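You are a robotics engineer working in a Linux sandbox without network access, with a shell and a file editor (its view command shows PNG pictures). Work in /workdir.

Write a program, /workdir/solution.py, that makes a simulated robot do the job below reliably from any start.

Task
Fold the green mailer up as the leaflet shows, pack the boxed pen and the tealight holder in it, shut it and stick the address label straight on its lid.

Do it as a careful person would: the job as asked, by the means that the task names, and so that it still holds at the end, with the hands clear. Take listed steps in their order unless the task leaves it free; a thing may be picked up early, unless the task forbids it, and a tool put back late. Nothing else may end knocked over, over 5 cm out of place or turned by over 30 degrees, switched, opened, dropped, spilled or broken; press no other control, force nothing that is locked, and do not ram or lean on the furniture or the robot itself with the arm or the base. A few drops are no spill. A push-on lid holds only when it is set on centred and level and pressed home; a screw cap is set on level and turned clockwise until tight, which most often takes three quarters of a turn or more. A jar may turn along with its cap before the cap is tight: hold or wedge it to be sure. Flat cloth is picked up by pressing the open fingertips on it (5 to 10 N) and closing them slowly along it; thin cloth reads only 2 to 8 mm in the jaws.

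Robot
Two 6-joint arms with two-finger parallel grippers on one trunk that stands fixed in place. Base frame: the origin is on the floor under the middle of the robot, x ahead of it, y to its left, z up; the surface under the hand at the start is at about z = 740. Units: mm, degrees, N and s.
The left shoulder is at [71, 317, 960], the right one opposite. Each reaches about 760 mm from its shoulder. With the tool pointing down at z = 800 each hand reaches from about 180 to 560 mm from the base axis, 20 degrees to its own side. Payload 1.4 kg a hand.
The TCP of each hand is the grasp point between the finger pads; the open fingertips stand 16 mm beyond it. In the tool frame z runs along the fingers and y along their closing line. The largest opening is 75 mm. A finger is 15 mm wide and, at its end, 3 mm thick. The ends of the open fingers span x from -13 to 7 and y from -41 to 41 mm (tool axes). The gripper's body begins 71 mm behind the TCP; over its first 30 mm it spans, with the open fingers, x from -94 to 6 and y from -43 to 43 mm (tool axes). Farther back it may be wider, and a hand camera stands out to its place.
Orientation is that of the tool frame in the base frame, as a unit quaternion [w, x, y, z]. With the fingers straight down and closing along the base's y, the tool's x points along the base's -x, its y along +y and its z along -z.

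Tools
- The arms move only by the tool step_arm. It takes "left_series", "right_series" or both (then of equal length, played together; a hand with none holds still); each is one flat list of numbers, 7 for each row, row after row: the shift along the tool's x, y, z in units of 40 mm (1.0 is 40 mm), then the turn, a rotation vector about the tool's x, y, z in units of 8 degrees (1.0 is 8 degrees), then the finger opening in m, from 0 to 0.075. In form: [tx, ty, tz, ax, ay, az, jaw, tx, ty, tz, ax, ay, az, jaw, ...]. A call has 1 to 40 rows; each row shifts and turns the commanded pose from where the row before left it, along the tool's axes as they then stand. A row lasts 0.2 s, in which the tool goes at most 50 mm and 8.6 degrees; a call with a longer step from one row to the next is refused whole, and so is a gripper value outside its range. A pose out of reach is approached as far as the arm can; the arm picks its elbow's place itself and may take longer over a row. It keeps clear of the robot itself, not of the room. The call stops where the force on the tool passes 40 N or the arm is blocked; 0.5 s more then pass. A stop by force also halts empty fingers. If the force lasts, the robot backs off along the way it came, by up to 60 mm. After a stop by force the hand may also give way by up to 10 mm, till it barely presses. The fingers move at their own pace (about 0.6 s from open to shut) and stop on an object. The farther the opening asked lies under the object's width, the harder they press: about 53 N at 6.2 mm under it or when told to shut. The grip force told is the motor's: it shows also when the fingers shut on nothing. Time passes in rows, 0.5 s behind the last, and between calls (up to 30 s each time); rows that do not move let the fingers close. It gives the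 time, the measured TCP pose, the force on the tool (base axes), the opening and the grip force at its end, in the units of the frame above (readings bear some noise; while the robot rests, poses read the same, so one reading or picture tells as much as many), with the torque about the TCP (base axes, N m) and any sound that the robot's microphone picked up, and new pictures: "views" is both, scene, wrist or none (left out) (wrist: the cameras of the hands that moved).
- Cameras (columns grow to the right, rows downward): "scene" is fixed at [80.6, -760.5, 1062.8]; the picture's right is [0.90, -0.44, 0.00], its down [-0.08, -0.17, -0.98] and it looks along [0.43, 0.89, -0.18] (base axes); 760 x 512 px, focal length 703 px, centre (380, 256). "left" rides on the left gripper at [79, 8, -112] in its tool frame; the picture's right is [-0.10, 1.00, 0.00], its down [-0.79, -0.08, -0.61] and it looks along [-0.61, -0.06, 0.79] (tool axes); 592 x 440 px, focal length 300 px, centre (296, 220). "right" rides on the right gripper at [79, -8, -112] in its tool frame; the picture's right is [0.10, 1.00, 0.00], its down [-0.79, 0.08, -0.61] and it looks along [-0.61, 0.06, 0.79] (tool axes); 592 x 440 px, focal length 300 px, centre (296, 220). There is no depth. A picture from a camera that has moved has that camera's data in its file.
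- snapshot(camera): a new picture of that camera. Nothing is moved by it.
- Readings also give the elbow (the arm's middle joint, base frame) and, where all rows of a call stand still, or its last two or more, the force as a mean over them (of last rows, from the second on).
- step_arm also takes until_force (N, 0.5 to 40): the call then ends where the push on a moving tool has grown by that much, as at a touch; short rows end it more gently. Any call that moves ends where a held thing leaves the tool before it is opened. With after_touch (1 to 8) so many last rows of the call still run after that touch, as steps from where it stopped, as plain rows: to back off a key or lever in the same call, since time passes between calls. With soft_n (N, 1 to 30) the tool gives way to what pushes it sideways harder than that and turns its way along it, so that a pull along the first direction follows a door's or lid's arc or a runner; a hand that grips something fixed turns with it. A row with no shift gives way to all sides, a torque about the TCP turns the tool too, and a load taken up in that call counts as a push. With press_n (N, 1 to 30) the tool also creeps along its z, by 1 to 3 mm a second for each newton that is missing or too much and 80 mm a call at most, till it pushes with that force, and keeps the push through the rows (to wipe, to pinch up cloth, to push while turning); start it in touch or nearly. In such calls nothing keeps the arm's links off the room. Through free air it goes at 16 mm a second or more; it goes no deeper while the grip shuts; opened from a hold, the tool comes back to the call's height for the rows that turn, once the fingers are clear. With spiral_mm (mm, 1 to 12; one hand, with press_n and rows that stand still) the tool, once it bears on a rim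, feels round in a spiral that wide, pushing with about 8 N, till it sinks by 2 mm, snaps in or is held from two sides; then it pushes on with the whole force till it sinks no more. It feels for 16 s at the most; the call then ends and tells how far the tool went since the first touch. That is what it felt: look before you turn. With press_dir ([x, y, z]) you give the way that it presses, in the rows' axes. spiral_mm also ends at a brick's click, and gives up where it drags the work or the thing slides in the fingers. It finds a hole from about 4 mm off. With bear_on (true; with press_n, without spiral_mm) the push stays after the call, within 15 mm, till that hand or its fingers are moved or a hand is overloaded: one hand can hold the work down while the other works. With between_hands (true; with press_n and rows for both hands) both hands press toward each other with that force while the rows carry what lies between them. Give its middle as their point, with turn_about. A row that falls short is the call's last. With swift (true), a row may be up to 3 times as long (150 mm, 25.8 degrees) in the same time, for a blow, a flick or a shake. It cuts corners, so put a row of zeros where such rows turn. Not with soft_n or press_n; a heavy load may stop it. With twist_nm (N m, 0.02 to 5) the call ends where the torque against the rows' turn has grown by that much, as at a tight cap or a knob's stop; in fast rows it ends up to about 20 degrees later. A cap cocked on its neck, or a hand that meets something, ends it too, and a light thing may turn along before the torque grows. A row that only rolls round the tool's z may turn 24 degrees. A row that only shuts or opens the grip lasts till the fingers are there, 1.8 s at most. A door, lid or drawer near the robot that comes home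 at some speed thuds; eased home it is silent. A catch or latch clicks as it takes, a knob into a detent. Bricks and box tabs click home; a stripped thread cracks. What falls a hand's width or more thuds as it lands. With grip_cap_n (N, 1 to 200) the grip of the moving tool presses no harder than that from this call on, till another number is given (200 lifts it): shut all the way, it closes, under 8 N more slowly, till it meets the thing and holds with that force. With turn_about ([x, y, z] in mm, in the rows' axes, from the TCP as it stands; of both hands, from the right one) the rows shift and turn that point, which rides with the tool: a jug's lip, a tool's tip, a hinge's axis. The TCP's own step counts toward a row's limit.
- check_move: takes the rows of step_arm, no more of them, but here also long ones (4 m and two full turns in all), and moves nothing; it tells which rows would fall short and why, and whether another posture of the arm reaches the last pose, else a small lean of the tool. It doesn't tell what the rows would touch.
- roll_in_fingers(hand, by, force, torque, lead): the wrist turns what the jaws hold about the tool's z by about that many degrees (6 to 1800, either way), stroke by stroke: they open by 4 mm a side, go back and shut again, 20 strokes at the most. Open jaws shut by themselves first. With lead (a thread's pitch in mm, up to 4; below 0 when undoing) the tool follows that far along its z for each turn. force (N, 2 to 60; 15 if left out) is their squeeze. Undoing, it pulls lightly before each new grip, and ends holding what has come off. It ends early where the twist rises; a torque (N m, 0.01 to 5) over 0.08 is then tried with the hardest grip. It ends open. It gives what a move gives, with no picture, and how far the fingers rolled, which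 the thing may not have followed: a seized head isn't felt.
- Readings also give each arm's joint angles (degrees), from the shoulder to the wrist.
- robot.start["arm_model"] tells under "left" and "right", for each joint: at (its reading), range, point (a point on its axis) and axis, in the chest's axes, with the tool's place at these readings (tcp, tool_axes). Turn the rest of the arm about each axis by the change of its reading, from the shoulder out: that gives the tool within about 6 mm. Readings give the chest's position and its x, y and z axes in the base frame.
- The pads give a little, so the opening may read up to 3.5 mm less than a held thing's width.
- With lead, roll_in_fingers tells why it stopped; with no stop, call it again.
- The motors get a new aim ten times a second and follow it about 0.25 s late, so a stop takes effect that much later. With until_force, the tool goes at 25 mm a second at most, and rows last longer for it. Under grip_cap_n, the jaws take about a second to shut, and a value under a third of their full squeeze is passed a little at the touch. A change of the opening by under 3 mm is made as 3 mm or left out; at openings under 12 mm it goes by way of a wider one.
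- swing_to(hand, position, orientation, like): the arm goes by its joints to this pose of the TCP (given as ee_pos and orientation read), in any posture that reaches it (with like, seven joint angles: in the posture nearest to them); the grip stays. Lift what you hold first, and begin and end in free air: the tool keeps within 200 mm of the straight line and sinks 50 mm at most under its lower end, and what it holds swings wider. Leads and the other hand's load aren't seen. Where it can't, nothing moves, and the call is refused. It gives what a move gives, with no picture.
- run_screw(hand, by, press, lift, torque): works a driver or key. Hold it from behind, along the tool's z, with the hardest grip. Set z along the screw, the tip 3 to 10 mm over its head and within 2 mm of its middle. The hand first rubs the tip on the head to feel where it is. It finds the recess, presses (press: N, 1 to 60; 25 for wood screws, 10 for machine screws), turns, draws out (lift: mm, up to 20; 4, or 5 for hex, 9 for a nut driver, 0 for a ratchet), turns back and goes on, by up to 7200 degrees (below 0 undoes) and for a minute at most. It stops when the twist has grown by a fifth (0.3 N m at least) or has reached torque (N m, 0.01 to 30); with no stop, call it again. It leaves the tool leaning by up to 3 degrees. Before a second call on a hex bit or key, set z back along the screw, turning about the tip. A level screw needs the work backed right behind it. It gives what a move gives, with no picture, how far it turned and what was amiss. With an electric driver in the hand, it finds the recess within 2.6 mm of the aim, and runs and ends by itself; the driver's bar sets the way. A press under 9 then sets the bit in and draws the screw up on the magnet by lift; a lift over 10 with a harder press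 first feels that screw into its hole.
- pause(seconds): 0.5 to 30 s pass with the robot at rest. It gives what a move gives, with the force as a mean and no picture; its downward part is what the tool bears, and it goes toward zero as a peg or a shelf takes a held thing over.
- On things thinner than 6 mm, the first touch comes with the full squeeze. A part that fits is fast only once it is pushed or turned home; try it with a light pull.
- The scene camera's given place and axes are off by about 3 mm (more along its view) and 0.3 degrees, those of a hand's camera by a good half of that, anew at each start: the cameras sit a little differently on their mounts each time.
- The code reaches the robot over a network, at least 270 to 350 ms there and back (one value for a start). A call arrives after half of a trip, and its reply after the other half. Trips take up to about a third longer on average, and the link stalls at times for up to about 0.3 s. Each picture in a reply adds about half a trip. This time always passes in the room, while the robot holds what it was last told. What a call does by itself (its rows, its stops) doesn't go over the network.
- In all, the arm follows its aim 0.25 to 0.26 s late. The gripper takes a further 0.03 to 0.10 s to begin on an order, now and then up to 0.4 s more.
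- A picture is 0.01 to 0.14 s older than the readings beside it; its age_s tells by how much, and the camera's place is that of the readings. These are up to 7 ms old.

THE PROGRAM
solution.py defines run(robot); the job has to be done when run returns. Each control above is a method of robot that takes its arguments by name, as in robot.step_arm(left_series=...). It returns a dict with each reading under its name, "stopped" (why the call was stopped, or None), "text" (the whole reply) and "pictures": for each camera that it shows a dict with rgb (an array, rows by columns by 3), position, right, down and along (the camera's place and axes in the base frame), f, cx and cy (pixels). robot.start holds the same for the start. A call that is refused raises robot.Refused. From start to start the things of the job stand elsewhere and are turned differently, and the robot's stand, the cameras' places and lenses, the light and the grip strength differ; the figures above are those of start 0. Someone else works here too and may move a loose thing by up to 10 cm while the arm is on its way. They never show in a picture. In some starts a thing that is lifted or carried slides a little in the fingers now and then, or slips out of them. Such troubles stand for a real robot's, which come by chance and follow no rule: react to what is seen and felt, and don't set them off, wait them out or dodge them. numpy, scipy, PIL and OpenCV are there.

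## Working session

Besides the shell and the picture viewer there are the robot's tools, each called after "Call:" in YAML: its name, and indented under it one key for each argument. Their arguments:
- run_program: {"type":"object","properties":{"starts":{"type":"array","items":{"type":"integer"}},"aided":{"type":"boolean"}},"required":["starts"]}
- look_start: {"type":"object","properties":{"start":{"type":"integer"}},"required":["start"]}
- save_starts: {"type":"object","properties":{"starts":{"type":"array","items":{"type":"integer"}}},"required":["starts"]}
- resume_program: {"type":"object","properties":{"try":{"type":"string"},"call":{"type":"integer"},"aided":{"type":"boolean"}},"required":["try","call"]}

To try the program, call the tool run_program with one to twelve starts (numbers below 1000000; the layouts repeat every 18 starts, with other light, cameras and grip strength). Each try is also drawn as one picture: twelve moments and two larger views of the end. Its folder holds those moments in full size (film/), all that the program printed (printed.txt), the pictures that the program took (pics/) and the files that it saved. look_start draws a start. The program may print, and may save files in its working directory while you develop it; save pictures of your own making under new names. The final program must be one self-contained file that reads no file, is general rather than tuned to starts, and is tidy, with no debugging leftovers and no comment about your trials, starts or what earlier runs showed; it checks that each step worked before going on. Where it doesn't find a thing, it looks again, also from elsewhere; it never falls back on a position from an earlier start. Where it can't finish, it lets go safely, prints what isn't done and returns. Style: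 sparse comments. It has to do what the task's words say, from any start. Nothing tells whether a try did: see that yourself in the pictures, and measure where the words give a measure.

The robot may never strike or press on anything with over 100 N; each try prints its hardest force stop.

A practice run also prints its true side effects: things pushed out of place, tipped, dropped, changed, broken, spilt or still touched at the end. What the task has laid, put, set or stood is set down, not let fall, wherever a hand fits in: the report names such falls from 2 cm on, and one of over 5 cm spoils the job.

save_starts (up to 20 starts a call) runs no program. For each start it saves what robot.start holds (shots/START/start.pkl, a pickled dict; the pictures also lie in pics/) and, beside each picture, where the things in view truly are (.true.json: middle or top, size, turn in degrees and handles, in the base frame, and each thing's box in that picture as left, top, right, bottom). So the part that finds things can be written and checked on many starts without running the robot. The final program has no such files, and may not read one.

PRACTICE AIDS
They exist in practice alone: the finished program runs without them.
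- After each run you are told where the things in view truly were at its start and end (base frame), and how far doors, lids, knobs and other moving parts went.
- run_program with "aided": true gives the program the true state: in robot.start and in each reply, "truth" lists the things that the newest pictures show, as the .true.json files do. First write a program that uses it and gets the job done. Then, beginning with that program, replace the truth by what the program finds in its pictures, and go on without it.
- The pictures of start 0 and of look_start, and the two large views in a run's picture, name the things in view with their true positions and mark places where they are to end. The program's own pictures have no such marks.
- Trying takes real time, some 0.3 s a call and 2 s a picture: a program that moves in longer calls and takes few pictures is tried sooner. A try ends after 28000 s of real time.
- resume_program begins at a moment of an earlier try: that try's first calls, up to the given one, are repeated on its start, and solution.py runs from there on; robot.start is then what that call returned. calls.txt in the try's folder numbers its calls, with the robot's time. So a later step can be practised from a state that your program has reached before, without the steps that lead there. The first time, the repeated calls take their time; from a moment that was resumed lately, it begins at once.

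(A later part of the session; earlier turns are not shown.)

```bash
cd /workdir && cat src/20_card.py src/45_plan.py src/50_look.py src/55_move.py
```

```text
# ---------------------------------------------------------------- the blank
# Mailer frame: u to the right, v to the lid, z up from the desk, origin in the middle of the base.

CARD = 2.6
OUT = {'right': 1, 'left': -1}
OTHER = {'right': 'left', 'left': 'right'}
HALF_U, HALF_V, HEIGHT = 98.3, 59.0, 69.0
EAR_U, WING_U, LID = 94.8, 87.0, 114.5


class Panel:
    """A convex piece of card; the outline's last side is the crease to its parent."""

    def __init__(self, name, parent, outline, cut):
        self.name, self.parent = name, parent
        self.corners = np.c_[np.array(outline, float), np.full(len(outline), CARD / 2)]
        self.middle = self.corners.mean(0)
        sides = np.roll(self.corners, -1, 0) - self.corners
        normals = np.cross(sides, UP) / np.linalg.norm(sides, axis=1)[:, None]
        self.normals = normals * np.sign(((self.corners - self.middle) * normals).sum(1))[:, None]
        self.offsets = (self.normals * self.corners).sum(1)
        self.pivot, self.axis = self.corners[0], np.cross(UP, self.normals[-1])
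        rim = []
        for k, side in enumerate(sides):
            length = np.linalg.norm(side)
            count = max(1, int(length / 5))
            rim += [np.r_[self.corners[k] + side * t, self.normals[k], cut[k] == 'c']
                    for t in (np.arange(count) + 0.5) / count if length > 8 and cut[k] != '-']
        self.rim = np.array(rim)

    def outside(self, P):
        return (P @ self.normals.T - self.offsets).max(-1)


def make_panels():
    def both(half):
        return half + [(-u, v) for u, v in half[::-1]]

    # Sides are c: cut, f: fold, -: of no use to the eye.
    panels = [Panel('base', None, both([(HALF_U, -HALF_V), (HALF_U, HALF_V)]), 'ffff'),
              Panel('front', 'base', both([(EAR_U, -HALF_V), (EAR_U, -128.3), (12, -128.3)]), 'fc-cff'),
              Panel('back', 'base', both([(EAR_U, HALF_V), (EAR_U, 128)]), 'ffff'),
              Panel('lid', 'back', both([(WING_U, 128), (WING_U, 242.5)]), 'ffff'),
              Panel('tuck', 'lid', both([(82, 242.5), (82, 286), (79.4, 296), (72, 303.2), (62, 305.8)]), 'cccccccccf')]
    ear = [(EAR_U, 64), (149.7, 64), (149.7, 111), (124.6, 124.7), (EAR_U, 126)]
    wing = [(WING_U, 130), (92, 131), (110, 138), (131, 157), (146.5, 180), (146.5, 216), (WING_U, 236.7)]
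    for side, s in OUT.items():
        def strip(near, near_v, far, far_v):
            return [(s * near, -near_v), (s * far, -far_v), (s * far, far_v), (s * near, near_v)]

        panels += [Panel(side + '_front_ear', 'front', [(s * u, -v) for u, v in ear], 'ccccf'),
                   Panel(side + '_back_ear', 'back', [(s * u, v) for u, v in ear], 'ccccf'),
                   Panel(side + '_outer', 'base', strip(HALF_U, 60.6, 167.4, 60.6), 'cfcf'),
                   Panel(side + '_top', side + '_outer', strip(167.4, 56.6, 174, 56.6), '-f-f'),
                   Panel(side + '_inner', side + '_top', strip(174, 56.4, 241.3, 53.4), 'cccf'),
                   Panel(side + '_wing', 'lid', [(s * u, v) for u, v in wing], '-cccccf')]
    return panels


PANELS = make_panels()
INDEX = {p.name: k for k, p in enumerate(PANELS)}
FOLDS = [p.name for p in PANELS[1:]]
RIM = np.vstack([p.rim for p in PANELS])
RIM_PANEL = np.concatenate([np.full(len(p.rim), k) for k, p in enumerate(PANELS)])
CARRIES = np.eye(len(PANELS))
for _k, _panel in enumerate(PANELS[1:], 1):
    CARRIES[_k] += CARRIES[INDEX[_panel.parent]]


def panel_frames(M, angles):
    frames = [M]
    for panel, angle in zip(PANELS[1:], angles):
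        frames.append(frames[INDEX[panel.parent]] @ turn_about(panel.pivot, panel.axis * angle))
    return frames


def shaped(**folds):
    return panel_frames(np.eye(4), [folds.get(name, 0.0) for name in FOLDS])


def folded(panel, **folds):
    """Takes a panel of the flat blank to where these folds bring it."""
    return shaped(**folds)[INDEX[panel]]


def card_distance(frames, balls):
    """Distance of each ball from the nearest panel."""
    rows = []
    for panel, T in zip(PANELS, frames):
        P = apply(inv(T), balls[..., :3])
        rows.append(np.hypot(np.maximum(panel.outside(P), 0), P[..., 2] - CARD / 2))
    return np.min(rows, 0) - CARD / 2 - balls[..., 3]


def on_panels(frames, P, panel):
    F = np.array(frames)[panel]
    return np.einsum('nij,nj->ni', F[:, :3, :3], P) + F[:, :3, 3]


def card_hit(frames, eye, P):
    """For rays from the eye through the points P: how far along (1 is at P) they first meet card."""
    first = np.full(len(P), np.inf)
    for panel, T in zip(PANELS, frames):
        e, Q = apply(inv(T), eye), apply(inv(T), P)
        face = CARD if e[2] > CARD / 2 else 0.0
        t = (face - e[2]) / np.where(np.abs(Q[:, 2] - e[2]) < 1e-6, 1e-6, Q[:, 2] - e[2])
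        hit = (t > 0) & (panel.outside(e + (Q - e) * t[:, None]) < 0)
        first[hit] = np.minimum(first[hit], t[hit])
    return first
# ---------------------------------------------------------------- where to work

PLACES = grid(np.arange(280, 521, 20), np.arange(-220, 221, 20), np.arange(-150, 16, 7.5))
NEARBY = grid(*[np.arange(-14, 15, 7)] * 2, np.arange(-5, 6, 2.5))
OUTLINE = np.vstack([RIM[::4, :3]] + [panel.corners for panel in PANELS])
OUTLINE_PANEL = np.concatenate([RIM_PANEL[::4]] + [np.full(len(panel.corners), k) for k, panel in enumerate(PANELS)])
BASE_CORNERS = grid([-HALF_U, HALF_U], [-HALF_V, HALF_V], [0], [0])


def leeway(rig, side, T, jaw, push):
    """Room round an arm. The command for a push downward lies lower and nearer to the robot, and needs room too."""
    parts, toward = arm_parts(side, T, jaw), (arm_base(side) - T[:, None, :3, 3]) * vec(1, 1, 0)
    balls, beyond = joined(parts[:-1]), push[2] * (1.8 * UP - 2.2 * toward / np.linalg.norm(toward, axis=-1, keepdims=True))
    gaps = np.minimum(rig.desk.distance(balls), block_distance(PLINTH, balls[..., :3] + beyond) - balls[..., 3])
    return np.minimum(gaps.min(-1), own_gap(parts) + 2 * min(push[2], 0))


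class Scene:
    """A moment of the work: stops of the worker and its helper, and the folds as if the worker were the right hand.
    With a share under 1, the mailer is only so far on its way to the place; one that may sway wants more room."""

    def __init__(self, work=(), helper=(), share=1.0, sway=0.3, **folds):
        self.work, self.helper, self.share, self.sway, self.frames = work, helper, share, sway, shaped(**folds)

    def hands(self, side):
        return [(hand, [(mirrored(hand, T), jaw, push) for T, jaw, push in stops])
                for hand, stops in ((side, self.work), (OTHER[side], self.helper)) if len(stops)]

    def reach(self, rig, side, M):
        return sum(want(16, 5, np.min([solve_arm(hand, M @ T)[1] for T, _, _ in stops], 0)) for hand, stops in self.hands(side))

    def footing(self, rig, side, M):
        rim = on_panels(self.frames, OUTLINE, OUTLINE_PANEL) * vec(OUT[side], 1, 1)
        room = rig.desk.distance(moved(M, np.c_[rim, np.zeros(len(rim))])).min(-1)
        tips = [(*apply(T, TIP), 12) for _, stops in self.hands(side) for T, _, _ in stops if apply(T, TIP)[2] < 5]
        borne = moved(M, np.vstack([BASE_CORNERS] + tips))
        return bool(self.share) * (want(11, 3.5, room) + self.sway * want(0, 35, room)
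                                   + want(0, 6, (borne[..., 0] - borne[..., 3]).min(-1) - rig.desk.edge))

    def things(self, rig, side, M):
        return sum(want(10, 5, np.min([leeway(rig, hand, M @ T, jaw, push) for T, jaw, push in stops], 0))
                   for hand, stops in self.hands(side))

    def arms(self, rig, side, M):
        arms = [[arm_parts(hand, M @ T, jaw) for T, jaw, _ in stops] for hand, stops in self.hands(side)]
        links = [moved(np.linalg.inv(M), joined(parts[6:])) * vec(OUT[side], 1, 1, 1) for arm in arms for parts in arm]
        cost = want(2, 6, card_distance(self.frames, joined(links)).min(-1)) if links else 0.0
        if len(arms) == 2:
            cost += want(28, 7, np.min([np.minimum(between(joined(a[6:]), joined(b[2:])), between(joined(a[2:]), joined(b[6:])))
                                        for a in arms[0] for b in arms[1]], 0))
        return cost

    def cramped(self, rig, side):
        return sum(test(rig, side, rig.track.M[None])[0] for test in (self.reach, self.things, self.arms))


def off_by(place, goal):
    return np.linalg.norm((place - goal) * vec(1, 1, 3), axis=-1)


def want(need, scale, got):
    return np.exp(np.minimum((need - got) / scale, 12))


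def on_the_way(stops=(), by_helper=False, **folds):
    scenes = [Scene(*(((), stops) if by_helper else (stops, ())), share, **folds) for share in (0.0, 0.33, 0.67, 1.0)]
    return scenes + [Scene(share=share, **folds) for share in (0.17, 0.5, 0.83)]


def best_place(rig, side, scenes, ways=([],), origin=None):
    """How cramped these scenes are with the mailer at the best place for them, that place, and the best way there."""
    origin = rig.track.place if origin is None else origin

    def total(test, scenes, places):
        return sum(test(scene, rig, side, lying(origin + scene.share * (places - origin))) for scene in scenes)

    def best(places):
        cost = off_by(places, origin) / 150 + 2.5 * (off_by(places, origin) > 0)
        for test, count in ((Scene.reach, 2000), (Scene.footing, 800), (Scene.things, 200), (Scene.arms, 2)):
            cost = cost + total(test, scenes, places) + [total(test, way, places) * (off_by(places, origin) > 0) for way in ways]
            keep = np.argsort(cost.min(0))[:count]
            places, cost = places[keep], cost[:, keep]
        return cost[:, 0], places

    cost, places = best(np.vstack([origin, *(place + NEARBY for place in best(PLACES)[1])]))
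    return cost.min(), places[0], cost.argmin()


def detour(rig, goal):
    """The next place on a way that takes the mailer past everything to the goal."""
    scene, start, via = Scene(**rig.track.folds), rig.track.place, np.vstack([goal, PLACES])
    via = via[off_by(via, start) + off_by(via, goal) < off_by(start, goal) + 250]
    path = [a + share * (b - a) for a, b in ((start, via), (via, goal)) for share in np.linspace(0.2, 1, 7)]
    cost = np.max([scene.footing(rig, 'right', lying(places)) for places in path], 0)
    return via[np.argmin(cost + (off_by(via, start) + off_by(via, goal)) / 100 + (off_by(via, goal) > 0))]
# ---------------------------------------------------------------- looking

CLOSE_UPS = ((0, 0, 0), (-25, 20, -85), (-20, -25, 85), (10, 25, 50), (-40, 0, 0), (5, -30, -50), (-30, 0, 60), (-30, 0, -60))
OVERVIEWS = ((330, 120, 5, -70), (430, 90, 15, 0), (380, 330, 5, 85), (330, 420, 5, 30), (380, 330, 5, -85))


def see(rig, folds=None, slid=2.0, cameras=(), span=20):
    """Brings the mailer's place up to date, and the folds that should now have these angles."""
    views, prior = rig.snap(*cameras), rig.track
    folds = {name: angle for name, angle in (folds or {}).items() if not prior.fixed[FOLDS.index(name)]}
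    before = {name: prior.angle(name) for name in folds}
    prior.loosen(slid, slid / 2, min(slid / 2, 1))
    for name, angle in folds.items():
        prior.expect(name, angle, 8)
    best = prior.after(views)
    if best.share < 0.7:
        elsewhere = prior.searched(views, 120, 35)
        other = elsewhere.after(views)
        if other.score > best.score + 10 and other.share > 0.5:
            prior, best = elsewhere, other
    for name, angle in folds.items():
        most = min(max(angle, before[name]) + span, 92 if name == 'lid' else 175)
        angle = best.scan(views, name, np.arange(most, min(angle, before[name]) - span - 1, -6))
        if abs(angle - best.angle(name)) > 7:
            refolded = copy.deepcopy(prior)
            refolded.expect(name, angle, 5)
            other = refolded.after(views)
            if other.score > best.score + 5:
                prior, best = refolded, other
    rig.track = best
    return best.share > 0.35


def survey(rig):
    """Finds the flat blank, learns from it where hands and cameras truly are, and maps the desk."""
    rig.track = Tracker()
    views = rig.snap('scene')
    rig.track.x[PLACE] = 390, 0, -80
    rig.track = rig.track.searched([view for view in views if view.name == 'scene'], 240, 100)
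    for view in views:
        rig.track = rig.track.after([view])

    def look_from(side, T, first=False):
        rig.travel(side, T, views='wrist')
        views.extend(rig.views())
        if first:
            rig.track.mount[side] = camera_mount(views[-1], rig.track.mount[side], rig.gap(side))
        return see(rig, slid=0)

    rig.park('right', 'left')
    for side in SIDE:
        x, y, _ = apply(rig.track.M, (-30 * SIDE[side], 20, 0))
        point, taken = vec(np.clip(x, 370, 440), SIDE[side] * max(SIDE[side] * y, 10), DESK), 0
        for pitch, roll, spin in CLOSE_UPS:
            R = natural(side, point, -pitch)[:3, :3] @ DOWN @ rx(roll) @ rz(spin) @ DOWN
            T = touch(point, R) @ pose((0, 0, -115))
            if taken < 6 and joints_for(side, T, rig.track.error(side))[1] > 4 and rig.room(side, T, 75) > 30:
                taken += look_from(side, T, not taken)
        if taken < 3:
            raise Failed('the blank was not found')
        for x, y, lean, spin in OVERVIEWS:
            look_from(side, natural(side, vec(x, y * SIDE[side], 965), lean, spin))
        look_from(side, PARK[side])
    views.append(rig.snap('scene')[-1])
    for view in views:
        view.T = rig.track.camera(view)
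    rig.desk = Desk(views, rig.track.M)
    rig.places = stock(views, rig.desk)


def approach(hand, stop, **options):
    """Goes to the first stop of a way and looks; follows if the mailer is not where it was."""
    for _ in range(3):
        before = hand.rig.track.place.copy()
        hand.travel(stop, views='both', **options)
        see(hand.rig)
        if off_by(hand.rig.track.place, before) < 14:
            return
    raise Failed('the mailer does not keep its place')


def review(rig):
    """Measures the mailer's place and all its loose folds anew, from both sides."""
    for side in SIDE:
        middle = rig.track.M[:3, 3]
        way = unit((middle - arm_base(side)) * vec(1, 1, 0))
        poses = [natural(side, middle - short * way + UP * z, 0) for short, z in ((130, 200), (160, 230), (100, 270), (200, 270))]
        for T in [T for T in poses if solve_arm(side, T)[1] > 10 and rig.room(side, T, 75) > 40][:1]:
            rig.travel(side, T, 75, views='both')
        see(rig, rig.track.folds, 15, ('scene', side), 60)
        rig.park(side)
# ---------------------------------------------------------------- moving the mailer

# Where a fingertip bears on the mailer, the normals of what it touches there, and its push; the other hand is opposite.
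INNER_CORNERS = [(vec(149.7, 60.6 * s, 0), vec(1, s, 1), -3 * UP) for s in (1, -1)]
BOX_ENDS = [(vec(99.6, 0, 52), vec(1, 0, 0), vec(-8, 0, 0))]
TIP_STANCES = grid([-5, 10, 25], [-60, 0, 60], [-40, 0, 40])


def nudging(rig, side, path, spot, out, push):
    """The cost, the arm's shape and the stops for a closed finger that goes along with the mailer."""
    options, fingers = [], joined(hand_parts(side, 0)[:2])[:, :3]
    for lean, spin, inward in TIP_STANCES:
        T = inv(path[4]) @ natural(side, apply(path[4], spot), lean, spin, inward)
        depth = (spot - apply(T, fingers)) * out
        bearing = depth[apply(T, fingers)[:, 2] < 1.25 * spot[2] + 5].max(0)
        wedge = (bearing - depth[fingers[:, 2] > 15].max(0)).max()
        poses = path @ shifted(T, out * bearing)
        parts = arm_parts(side, poses[::2], 0)
        # A fingertip that leans outward and slides outward on the desk digs in.
        outward = np.diff(np.linalg.norm(poses[:, :2, 3] - arm_base(side)[:2], axis=1)).clip(0).sum()
        card = card_distance(rig.track.frames(), moved(rig.track.M @ np.linalg.inv(path[::2]), joined(parts[2:])))
        cost = (want(14, 5, solve_arm(side, poses)[1].min()) + want(10, 5, leeway(rig, side, poses[::2], 0, push).min())
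                + want(10, 5, card.min()) + wedge / 2 + abs(spin) / 200 + abs(inward) / 200
                + (push[2] < 0) * (outward * (lean + 5) / 400 + want(14, 5, poses[:, 0, 3].min() - rig.desk.edge)))
        options.append((cost, poses, joined(parts)))
    clear, ranked = path[:, :3, :3] @ (out * vec(1, 1, 0)), []
    for cost, T, balls in sorted(options, key=lambda option: option[0])[:6]:
        pushes = path[:, :3, :3] @ push
        rubs = -0.6 * push[2] * np.array([step / max(np.linalg.norm(step), 1) for step in np.diff(T[:, :3, 3], axis=0)])
        taking = [(shifted(T[0], 7 * clear[0] + UP * z), 0, FREE) for z in (40, 4, 0)] + [(shifted(T[0], 7 * clear[0]), 0, push * UP)]
        going = [(shifted(P, c), 0, f) for P, c, f in zip(T, clear, pushes + np.vstack([FREE, rubs]))]
        leaving = [(T[-1], 0, pushes[-1])] + [(shifted(T[-1], away * clear[-1] + UP * z), 0, FREE) for away, z in ((4, 1), (9, 6), (9, 40))]
        ranked.append((cost, balls, (taking, going, leaving)))
    return ranked


def slide(rig, place, contacts):
    """Slides the mailer to a place between a fingertip of each hand."""
    for _ in range(6):
        start = rig.track.place.copy()
        if off_by(start, place) < 18:
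            return
        goal = detour(rig, place)
        goal = start + (goal - start) / (1 + abs(goal[2] - start[2]) // 50)
        path, pairs = lying(np.linspace(start, goal, 9)), []
        for contact, sign in itertools.product(contacts, (1, -1)):
            pairs += itertools.product(*(nudging(rig, side, path, *contact * vec(sign * s, sign * s, 1)) for side, s in SIDE.items()))
        pair = min(pairs, key=lambda p: p[0][0] + p[1][0] + want(32, 7, between(p[0][1], p[1][1]).min()))
        ways = {side: option[2] for side, option in zip(SIDE, pair)}
        rig.park('right')
        for side in SIDE:
            rig.travel(side, ways[side][0][0][0], 0, views='both')
            see(rig)
        if off_by(rig.track.place, start) < 20:
            since = rig.track.M @ inv(path[0])
            for part, views in enumerate((None, None, 'both')):
                rig.play({side: rig.line(side, [(since @ T, jaw, push) for T, jaw, push in ways[side][part]], 8)
                          for side in SIDE}, views=views)
            rig.track.x[PLACE] += goal - start
            see(rig, slid=12)


def take_hold(hand, hold, least=1.0):
    """A hold gives three stops: before a wall, round it, and closed on it."""
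    approach(hand, hold(hand)[0])
    way = hold(hand)
    hand.move(way[:2], 10)
    hand.move(way[2:] * 3, views='both')
    see(hand.rig, slid=4)
    hand.check_hold('wall', least)


def carry(hand, goal):
    """Takes the mailer along in the hand that holds it."""
    rig = hand.rig
    for _ in range(3):
        if off_by(rig.track.place, goal) < 15:
            return
        places = np.linspace(rig.track.place, goal, 5)[[0, 0, 1, 2, 3, 4, 4]]
        poses = lying(places) @ inv(rig.track.M) @ rig.aim(hand.side)
        rig.move(hand.side, [(shifted(T, UP * 3 * (0 < k < 6)), 0, FREE) for k, T in enumerate(poses)], 10, views='both')
        rig.track.x[PLACE] = goal
        see(rig, slid=15)


def plan(rig, tasks, folds, carriers=(), then=()):
    """The best of these tasks (side, scenes), with an eye to the scenes that follow: its side, its place,
    and the best of the carriers (hold, hand) to take the mailer there."""
    plans = []
    for side, scenes in tasks:
        ways = [on_the_way(hold(hand)[::2], hand.side != side, **folds) for hold, hand in carriers]
        cost, goal, way = best_place(rig, side, scenes, ways or [on_the_way(**folds)])
        plans.append((cost + (best_place(rig, side, then, origin=goal)[0] if then else 0), side, goal, carriers and carriers[way]))
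    return min(plans, key=lambda option: option[0])[1:]


def arrange(rig, tasks, folds, holds, then=()):
    """Carries the mailer to the best place for one of these tasks, and tells the task's side."""
    side, goal, (hold, hand) = plan(rig, tasks, folds, [(hold, Hand(rig, side)) for hold in holds for side in SIDE], then)
    if off_by(rig.track.place, goal) > 15:
        rig.park(hand.other.side)
        take_hold(hand, hold)
        carry(hand, goal)
        rig.grip(hand.side, 35)
        hand.move(hold(hand)[1::-1], views='both')
        see(rig, slid=6)
    return side
```

```bash
cd /workdir && cat src/60_walls.py src/65_sides.py src/90_run.py
```

```text
# ---------------------------------------------------------------- the back and the front wall

WALLS = {'back': 1, 'front': -1}


def pinch(u, v, slant, camera):
    """A hand that has a panel of the flat blank between its fingers; it comes from the right, slanting to the base."""
    z = -vec(cosd(slant), np.sign(v) * sind(slant), 0)
    x = camera * vec(-sind(slant), np.sign(v) * cosd(slant), 0)
    return touch((u, v, CARD / 2), np.c_[x, np.cross(z, x), z])


EAR_PINCH = {'back': pinch(128, 105, 27, -1), 'front': pinch(128, -105, 38, 1)}
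WALL_PINCH = pinch(86, 100, 41, 1)
# Angle of the wall, angle of the ear that leads it, push downward, share of the way to the next place.
TURNS = {'back': [(0, 40, 3, 0), (30, 35, 4, .2), (60, 28, 5, .5), (80, 10, 6, .7), (92, -3, 7, .8), (105, -25, 9, .9),
                  (125, -38, 13, 1), (140, -42, 15, 1), (150, -44, 17, 1)],
         'front': [(0, 40, 3, 0), (30, 26, 4, .2), (60, 20, 5, .5), (80, 8, 6, .7), (92, -3, 7, .8), (105, -10, 9, .9),
                   (130, -12, 13, 1)]}
BACK_AGAIN = [(125, -34, 5), (105, -22, 2), (92, -16, 1), (75, -16, 0)]
FLATTEN = [(145, 3, -16), (153, 3, -18), (160, 2, -19), (166, 2, -21), (171, 1, -23), (176, 0, -25)]


def by_ear(wall, angle, ear, down=0.0):
    return folded(f'right_{wall}_ear', **{wall: angle, f'right_{wall}_ear': ear}) @ EAR_PINCH[wall], 0, -down * UP


def press_way(wall):
    R = stance(-90, 20, -15) if wall == 'back' else stance(-90, 25, -5)
    return [(touch((55, 86 * WALLS[wall], z), R), 0, -down * UP) for z, down in ((35, 0), (8, 0), (4, 0), (4, 14))]


def pry_way(wall, force=7.0):
    """A pad pushes on the ear's edge and takes it up by friction: hover, way in, way up, way out."""
    def at(u, z, push=FREE, a=0):
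        return touch((u, 86 * WALLS[wall], z), stance(-104, 9 - 0.3 * a, -4), 5, -25), 50, push

    def arc(a, radius, push):
        return at(EAR_U + radius * cosd(a), 1 + radius * sind(a), -push * vec(cosd(a), 0, sind(a)), a)

    way_in = [at(158, 6), at(158, 0, (0, 0, -3)), at(158, 0, (0, 0, -4)), at(145, 0, (-1.5, 0, -4)),
              at(147, 0, (2 - force, 0, -3.5)), at(148, 0, (-1 - force, 0, -2.5))]
    return at(165, 30), way_in, [arc(a, 53, force) for a in range(0, 51, 5)], [arc(50, 54, 0), arc(50, 62, 0), at(165, 30)]


def scoop_way(wall):
    """The lower finger goes under the raised ear and lifts it."""
    R, (u, v, _) = by_ear(wall, 0, 40)[0][:3, :3], apply(EAR_PINCH[wall], TIP)
    ear = f'right_{wall}_ear'
    points = [(170, v, 22), (158, v, 7), (143, v, 6.5)]
    points += [apply(folded(ear, **{ear: a}), (r, v, 0)) for a, r in ((22, 142), (32, 139), (40, 135), (41, u))]
    pushes = [FREE] * 3 + [(0, 0, 1), (-1, 0, 1), (-2, 0, 1), (-2, 0, 0)]
    return [(touch(point, R, 0, -15), 30, push) for point, push in zip(points, pushes)]


def on_front(angle, gap=3.0, push=FREE):
    return touch(apply(folded('front', front=angle), (30, -HALF_V - 57, CARD / 2 - gap)), stance(-90, 20, -15)), 0, push


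def by_wall(angle, down=0.0):
    return folded('back', back=angle) @ WALL_PINCH, 0, -down * UP


def back_hold(hand):
    stop = by_wall(hand.rig.track.angle('back'))
    return [backed(stop, 55, 45), backed(stop, 0, 45), stop]


def ear_hold(hand):
    stop = by_ear('back', hand.rig.track.angle('back'), hand.rig.track.angle(hand.side + '_back_ear'))
    return [backed(stop, 45, 35), backed(stop, 0, 35), stop]


def front_hold(hand):
    wall = folded('front', front=hand.rig.track.angle('front'))
    stop = touch(apply(wall, (45, -HALF_V - 35, CARD / 2)), stance(0, 20)), 0, FREE
    return [raised(stop, 55, 35), raised(stop, 0, 35), stop]


def lifting(wall):
    hover, way_in, way_up, _ = pry_way(wall)
    back = 75 * (wall == 'front')
    scenes = [Scene([hover, way_in[1], way_up[-1]], press_way(wall)[-1:], back=back),
              Scene(scoop_way(wall)[::2], press_way(wall)[-1:], back=back)]
    return [(side, scenes) for side in SIDE]


def turn_scenes(wall):
    scenes = [Scene([by_ear(wall, a, ear)], share=share, sway=1.5, **{'back': 72, wall: a}) for a, ear, _, share in TURNS[wall][1:]]
    scenes += [Scene(share=share, sway=1.5, **{'back': 72, wall: 30}) for share in (0.1, 0.35)]
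    if wall == 'back':
        return scenes + [Scene([by_ear(wall, a, ear), backed(by_ear(wall, a, ear), 45 * (a < 80), 30)], back=a) for a, ear, _ in BACK_AGAIN[1::2]]
    return scenes + [Scene([by_ear(wall, 130, -12), backed(by_ear(wall, 130, -12), 70, 35)],
                           [on_front(127, 35), on_front(176, 3, -25 * UP), on_front(145, 3, -16 * UP), raised(on_front(95, 12), 25, 0)], back=70, front=130)]


def take_ear(hand, wall):
    rig, helper, ear = hand.rig, hand.other, f'{hand.side}_{wall}_ear'
    approach(helper, press_way(wall)[0])
    helper.move(press_way(wall)[1:], 7)
    rig.holder = helper.side
    rig.track.expect(wall, 0, 1)
    for force in (7, 7, 9, 6, 10):
        if rig.track.angle(ear) > 8:
            break
        hover, way_in, way_up, way_out = pry_way(wall, force)
        approach(hand, hover)
        hand.move(way_in, 5)
        hand.move(way_up)
        hand.move(way_out, views='both')
        see(rig, {ear: 12})
    way = scoop_way(wall)
    approach(hand, way[0])
    hand.move(way[1:2], 8)
    rig.settle(hand.side)
    hand.move(way[2:3], 5)
    hand.move(way[3:], 6)
    hand.move([by_ear(wall, 0, 40)] * 3, 6)
    rig.track.expect(ear, 40, 2)
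    rig.holder = None
    helper.move(press_way(wall)[2::-1])
    rig.park(helper.side)
    hand.check_hold('ear')


def turn_wall(wall, hand):
    """Takes an ear and turns the wall over by it; the mailer goes along to where there is room for that."""
    take_ear(hand, wall)
    start, table = hand.rig.track.place.copy(), TURNS[wall][1:]
    goal = best_place(hand.rig, hand.side, turn_scenes(wall))[1]
    for rows in (table[:2], table[2:4], table[4:]):
        hand.move([by_ear(wall, *row[:3]) for row in rows], 8, [start + row[3] * (goal - start) for row in rows])
        hand.rig.track.expect(wall, rows[-1][0] - 4, 5)
        hand.check_hold('ear')


def raise_back(rig):
    if rig.track.angle('back') > 52:
        return
    side, place, _ = plan(rig, lifting('back'), {}, then=turn_scenes('back'))
    slide(rig, place, INNER_CORNERS)
    hand = Hand(rig, side)
    turn_wall('back', hand)
    hand.move([by_ear('back', *row) for row in BACK_AGAIN], 8, views='both')
    see(rig, {'back': 74, f'{side}_back_ear': -17, f'{OTHER[side]}_back_ear': -4, f'{side}_wing': 0}, 15)
    carry(hand, plan(rig, lifting('front'), {'back': 72}, [(ear_hold, hand)], turn_scenes('front'))[1])
    rig.let_go(side, 30, 45, views='both')
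    see(rig, {'back': 69, f'{side}_back_ear': -13}, 6)
    if rig.track.angle('back') <= 52:
        raise Failed('the back wall did not stay up')


def raise_front(rig):
    if rig.track.angle('front') > 70:
        return
    side = arrange(rig, lifting('front'), {'back': 66}, [ear_hold, back_hold], turn_scenes('front'))
    hand, helper = Hand(rig, side), Hand(rig, OTHER[side])
    turn_wall('front', hand)
    see(rig, {'front': 127, f'{side}_front_ear': -7, 'back': 66}, 10, ('scene', helper.side))
    approach(helper, on_front(rig.track.angle('front'), 35))
    a = rig.track.angle('front')
    helper.move([on_front(a, 8), on_front(a, 3, (0, 1, -4)), on_front(a + 3, 3, (0, 3, -13))], 8)
    rig.let_go(side, 35, 70)
    helper.press([on_front(a, 3, (0, v, z)) for a, v, z in FLATTEN], 29)
    helper.move([on_front(160, 3, (0, 1, -12)), on_front(140, 3, (0, 2, -8)), on_front(120, 3, (0, 2, -3)), on_front(104),
                 raised(on_front(95, 12), 25, 0)], views='both')
    see(rig, {'front': 86, 'left_front_ear': -21, 'right_front_ear': -21, 'back': 66}, 14, (side,))
    if rig.track.angle('front') <= 70:
        raise Failed('the front wall did not stay up')
# ---------------------------------------------------------------- the side walls

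# Angle of the outer wall, of the inner wall to it, lean of the tool outward and to the front, jaw, push outward and upward.
ROLL = [(0, 0, 36, 22, 8, 0, 0), (15, 8, 36, 24, 12, -.7, 1), (30, 15, 38, 28, 20, -1, 1), (45, 18, 40, 32, 30, -1.5, .5),
        (60, 22, 38, 36, 42, -2, 0), (75, 32, 33, 39, 58, -2, -.7), (86, 52, 28, 42, 72, -2.3, -2), (90, 78, 22, 42, 72, -3, -3.5),
        (90, 100, 18, 42, 66, -3.5, -5.5), (90, 120, 13, 42, 52, -3, -5.5), (90, 140, 8, 42, 39, -2, -4.5)]
OUTER_FACE = 99.6
LATCHED = {'outer': 89.7, 'top': 80, 'inner': 99, 'front_ear': 89.5, 'back_ear': 89.5}


def latched(*sides):
    return {'front': 88.5, 'back': 88.5, **{f'{side}_{name}': a for side in sides for name, a in LATCHED.items()}}


OPEN_BOX = latched('left', 'right')


def is_latched(rig, side):
    return rig.track.fixed[FOLDS.index(side + '_inner')]


def ear_way(wall, standing, rest):
    """A closed finger sweeps an ear round its upright crease: hover, way in, the stroke, way out."""
    ear, s = f'right_{wall}_ear', WALLS[wall]

    def at(a, gap=4.0, force=0.0, away=FREE):
        F = folded(ear, **{wall: standing, ear: a})
        back, = ramp(a, [(0, 0), (90, -10), (160, -22)] if wall == 'back' else [(0, -12), (90, -3), (160, 16)])
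        point = apply(F, (EAR_U + 42, s * (HALF_V + 19), -gap)) + away
        return touch(point, stance(-170, 36, back)), 0, F[:3, 2] * force

    stroke = [at(a, 4, 0.088 * np.clip(a - rest, 0, 0.4 * (a - min(rest, 0)) + 9))
              for a in (rest, *range(15, 151, 15), 158) if a >= rest]
    return at(rest, 16, 0, vec(25, 0, 60)), at(rest, 16), stroke, [at(120), at(95), at(70), at(60, 12, 0, vec(35, 0, 60))]


def nudge_way():
    """A closed finger pushes the front wall upright again."""
    def at(a, up=0.0, force=0.0):
        F = folded('front', front=a)
        return touch(apply(F, (70, -HALF_V - 56, -4)) + up * UP, stance(-170, 36, -16)), 0, F[:3, 2] * force

    return [at(66, 35), at(68), at(80), at(90, 0, 1.5), at(98, 0, 3), at(98, 0, 3), at(86), at(72), at(70, 35)]


def rolling(k, out=0.0, up=0.0):
    """The leading finger lies on the inner wall and rolls it over; the other one comes to back the outer wall."""
    outer, inner, lean, front, jaw, *push = ROLL[k]
    point = vec(HALF_U + out, 20, CARD / 2 + up)
    for length, a in ((69.1, outer), (6.6, outer + inner / 2), (48, outer + inner), (-2.8, outer + inner + 90)):
        point += length * vec(cosd(a), 0, sind(a))
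    return touch(point, ry(lean) @ stance(-90, 0, -front), 0, jaw / 2 + 1.5), jaw, (push[0], 0, push[1])


def clamping(gap, lean, jaw, up=0.0, deep=52.0):
    """The fingers astride the double wall, leaning inward so that only their tips press on it."""
    point = vec(OUTER_FACE, 20, 70) + deep * vec(sind(lean), 0, -cosd(lean)) - gap / 2 * vec(cosd(lean), 0, sind(lean))
    return touch(point, ry(-lean) @ stance(-90, 0, -42)), jaw, up * UP


def astride(down=0.0, jaw=0.0):
    return touch((95, -26, 45), stance(-90, 0, -32)), jaw, -down * UP


def side_hold(hand):
    return [raised(astride(), 45, 35), astride(0, 35), astride()]


def tilted(stop):
    return pose(UP * 15, ry(6)) @ stop[0], 0, FREE


def side_scenes(held, to_the_end, **folds):
    scenes = []
    for wall in WALLS:
        hover, _, stroke, _ = ear_way(wall, 86, -10)
        scenes.append(Scene([hover, stroke[0], stroke[5], stroke[-1]], [held], **folds))
    return scenes + [Scene([rolling(0, 34, 25), rolling(0, 0, 18), rolling(3)], [tilted(held), held], **folds),
                     Scene([rolling(6), rolling(10)], [held], **folds),
                     Scene([clamping(12, 7, 12, -32), raised(clamping(9, 0, 9), 68, 30)], [held] * to_the_end, **folds)]


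def push_ears(hand):
    rig = hand.rig
    for wall in WALLS:
        ear = f'{hand.side}_{wall}_ear'
        for _ in range(3):
            if rig.track.angle(ear) > 66:
                break
            approach(hand, ear_way(wall, rig.track.angle(wall), rig.track.angle(ear))[0])
            _, way_in, stroke, way_out = ear_way(wall, rig.track.angle(wall), rig.track.angle(ear))
            hand.move([way_in])
            hand.move(stroke)
            hand.move(way_out, 16, views='both')
            see(rig, {ear: 84, wall: 84}, 3)


def roll_side(hand, held, loose, upright):
    """The helper tilts the mailer so that a finger gets under the flap; held, loose and upright are its stops."""
    rig, helper = hand.rig, hand.other
    approach(hand, rolling(0, 34, 25))
    rig.holder = None
    helper.move([loose, tilted(loose)])
    hand.move([rolling(0, 34, 18), rolling(0, 0, 18)], 10)
    helper.move([loose, held], views='both')
    rig.holder = helper.side
    see(rig, {f'{hand.side}_outer': 5}, 4)
    for rows in ((1, 2), (3, 4), (5, 6), (7, 8), (9, 10)):
        hand.move([rolling(k) for k in rows])
        if rows[-1] == 6:
            helper.move([upright])


def latch(hand):
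    """Squeezes the foot of the double wall and presses on its top till the tabs drop into their slots."""
    rig = hand.rig
    rig.holder, clicks = None, rig.clicks
    for jaw, squeeze in ((0, 17), (12, 200), (0, 23), (0, 14)):
        with contextlib.suppress(Failed):
            hand.move([clamping(34, 3, 34, 0, 46), clamping(24, 7, 24, 2), clamping(16, 7, 16, 3)], 5)
            hand.move([clamping(14, 7, jaw, 3)] * 4, grip_cap_n=squeeze)
            for lean, down in ((7, 20), (5, 29), (2, 32)):
                if rig.clicks == clicks:
                    hand.move([clamping(12, lean, jaw, -down)] * 2)
        hand.move([clamping(12, 2, jaw, -8), clamping(12, 0, jaw), clamping(12, 0, 16)], views='both', grip_cap_n=200)
        if rig.clicks > clicks:
            rig.track.fix(latched(hand.side))
            see(rig, slid=3)
            return
        see(rig, slid=3)
    raise Failed(f'the tabs of the {hand.side} wall did not click home')


def first_side(rig):
    if is_latched(rig, 'left') or is_latched(rig, 'right'):
        return
    folds, lying_folds = {'front': 86, 'back': 85}, {'front': 86, 'back': 64}
    scenes = side_scenes(by_wall(85, 10), True, **folds) + [
        Scene((), back_hold(Hand(rig, 'left')), **lying_folds), Scene(nudge_way()[:5:2], [by_wall(85)], **folds),
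        Scene([astride(), raised(astride(), 45, 35)], **latched('right'))]
    begun = [side for side in SIDE if max(rig.track.angle(f'{side}_{wall}_ear') for wall in WALLS) > 40]
    side = arrange(rig, [(side, scenes) for side in begun or SIDE], lying_folds, [front_hold, back_hold])
    hand, helper = Hand(rig, side), Hand(rig, OTHER[side])
    rig.park(side)
    take_hold(helper, back_hold)
    helper.move([by_wall(85, 10)] * 2, 8, views='both')
    rig.holder = helper.side
    see(rig, {'back': 84, f'{helper.side}_back_ear': 0}, 5)
    push_ears(hand)
    hand.travel(nudge_way()[0])
    hand.move(nudge_way()[1:], 8)
    rig.track.expect('front', 87, 3)
    roll_side(hand, by_wall(82, 12), by_wall(80), by_wall(90, 12))
    latch(hand)
    rig.let_go(helper.side, 35, 55)
    rig.let_go(side, 30, up=68)


def second_side(rig):
    if is_latched(rig, 'left') and is_latched(rig, 'right'):
        return
    helper = Hand(rig, 'left' if is_latched(rig, 'left') else 'right')
    hand, folds = helper.other, latched('left')
    rig.park(hand.side)
    take_hold(helper, side_hold, 4)
    way = on_the_way([astride(10), raised(astride(), 45, 30)], True, **folds)
    carry(helper, best_place(rig, hand.side, side_scenes(astride(12), False, **folds) + way)[1])
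    helper.move([astride(10)])
    rig.holder = helper.side
    push_ears(hand)
    roll_side(hand, astride(12), astride(), astride(12))
    rig.let_go(helper.side, 30, up=45)
    rig.park(helper.side)
    latch(hand)
    rig.let_go(hand.side, 30, up=68)
# ---------------------------------------------------------------- the job


def pack_pen(rig):
    arrange(rig, [('left', pack_scenes() + shut_scenes())], OPEN_BOX, [side_hold])
    pack(rig, PEN)


STEPS = [('find the things', survey), ('raise the back wall', raise_back), ('raise the front wall', raise_front),
         ('fold the first side wall', first_side), ('fold the second side wall', second_side),
         ('pack the pen', pack_pen), ('pack the tealight holder', lambda rig: pack(rig, TEALIGHT)),
         ('shut the lid', close_lid), ('stick on the label', label), ('clear the hands', lambda rig: rig.park(*SIDE))]


def withdraw(rig):
    """Lets go of everything but the label, and takes the hands away."""
    rig.holder = None
    with contextlib.suppress(Failed):
        put_back(rig)
    for side in SIDE:
        jaw = 0 if side == 'right' and rig.slant is not None else min(rig.gap(side) + 25, 75)
        for back, up in ((55, 0), (30, 40), (0, 55), (0, 0)) * bool(apart(rig.aim(side), PARK[side])[0] > 40):
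            with contextlib.suppress(Failed):
                rig.let_go(side, jaw, back, up, grip_cap_n=200)
                break
    for side in 2 * list(SIDE):
        with contextlib.suppress(Failed):
            rig.park(side)


def attempt(rig, step, tries=4):
    for k in range(tries):
        try:
            if k and rig.desk and rig.slant is None:
                review(rig)
            return step(rig)
        except Failed as trouble:
            print('Trouble:', trouble)
            withdraw(rig)
    raise Failed


def run(robot):
    rig = Rig(robot)
    for k, (_, step) in enumerate(STEPS):
        try:
            attempt(rig, step)
        except Failed:
            with contextlib.suppress(Failed):
                if rig.slant is not None:
                    return_label(rig)
            withdraw(rig)
            print('Not done:', '; '.join(name for name, _ in STEPS[k:]))
            return
    print('The mailer is packed, shut and labelled.')
```

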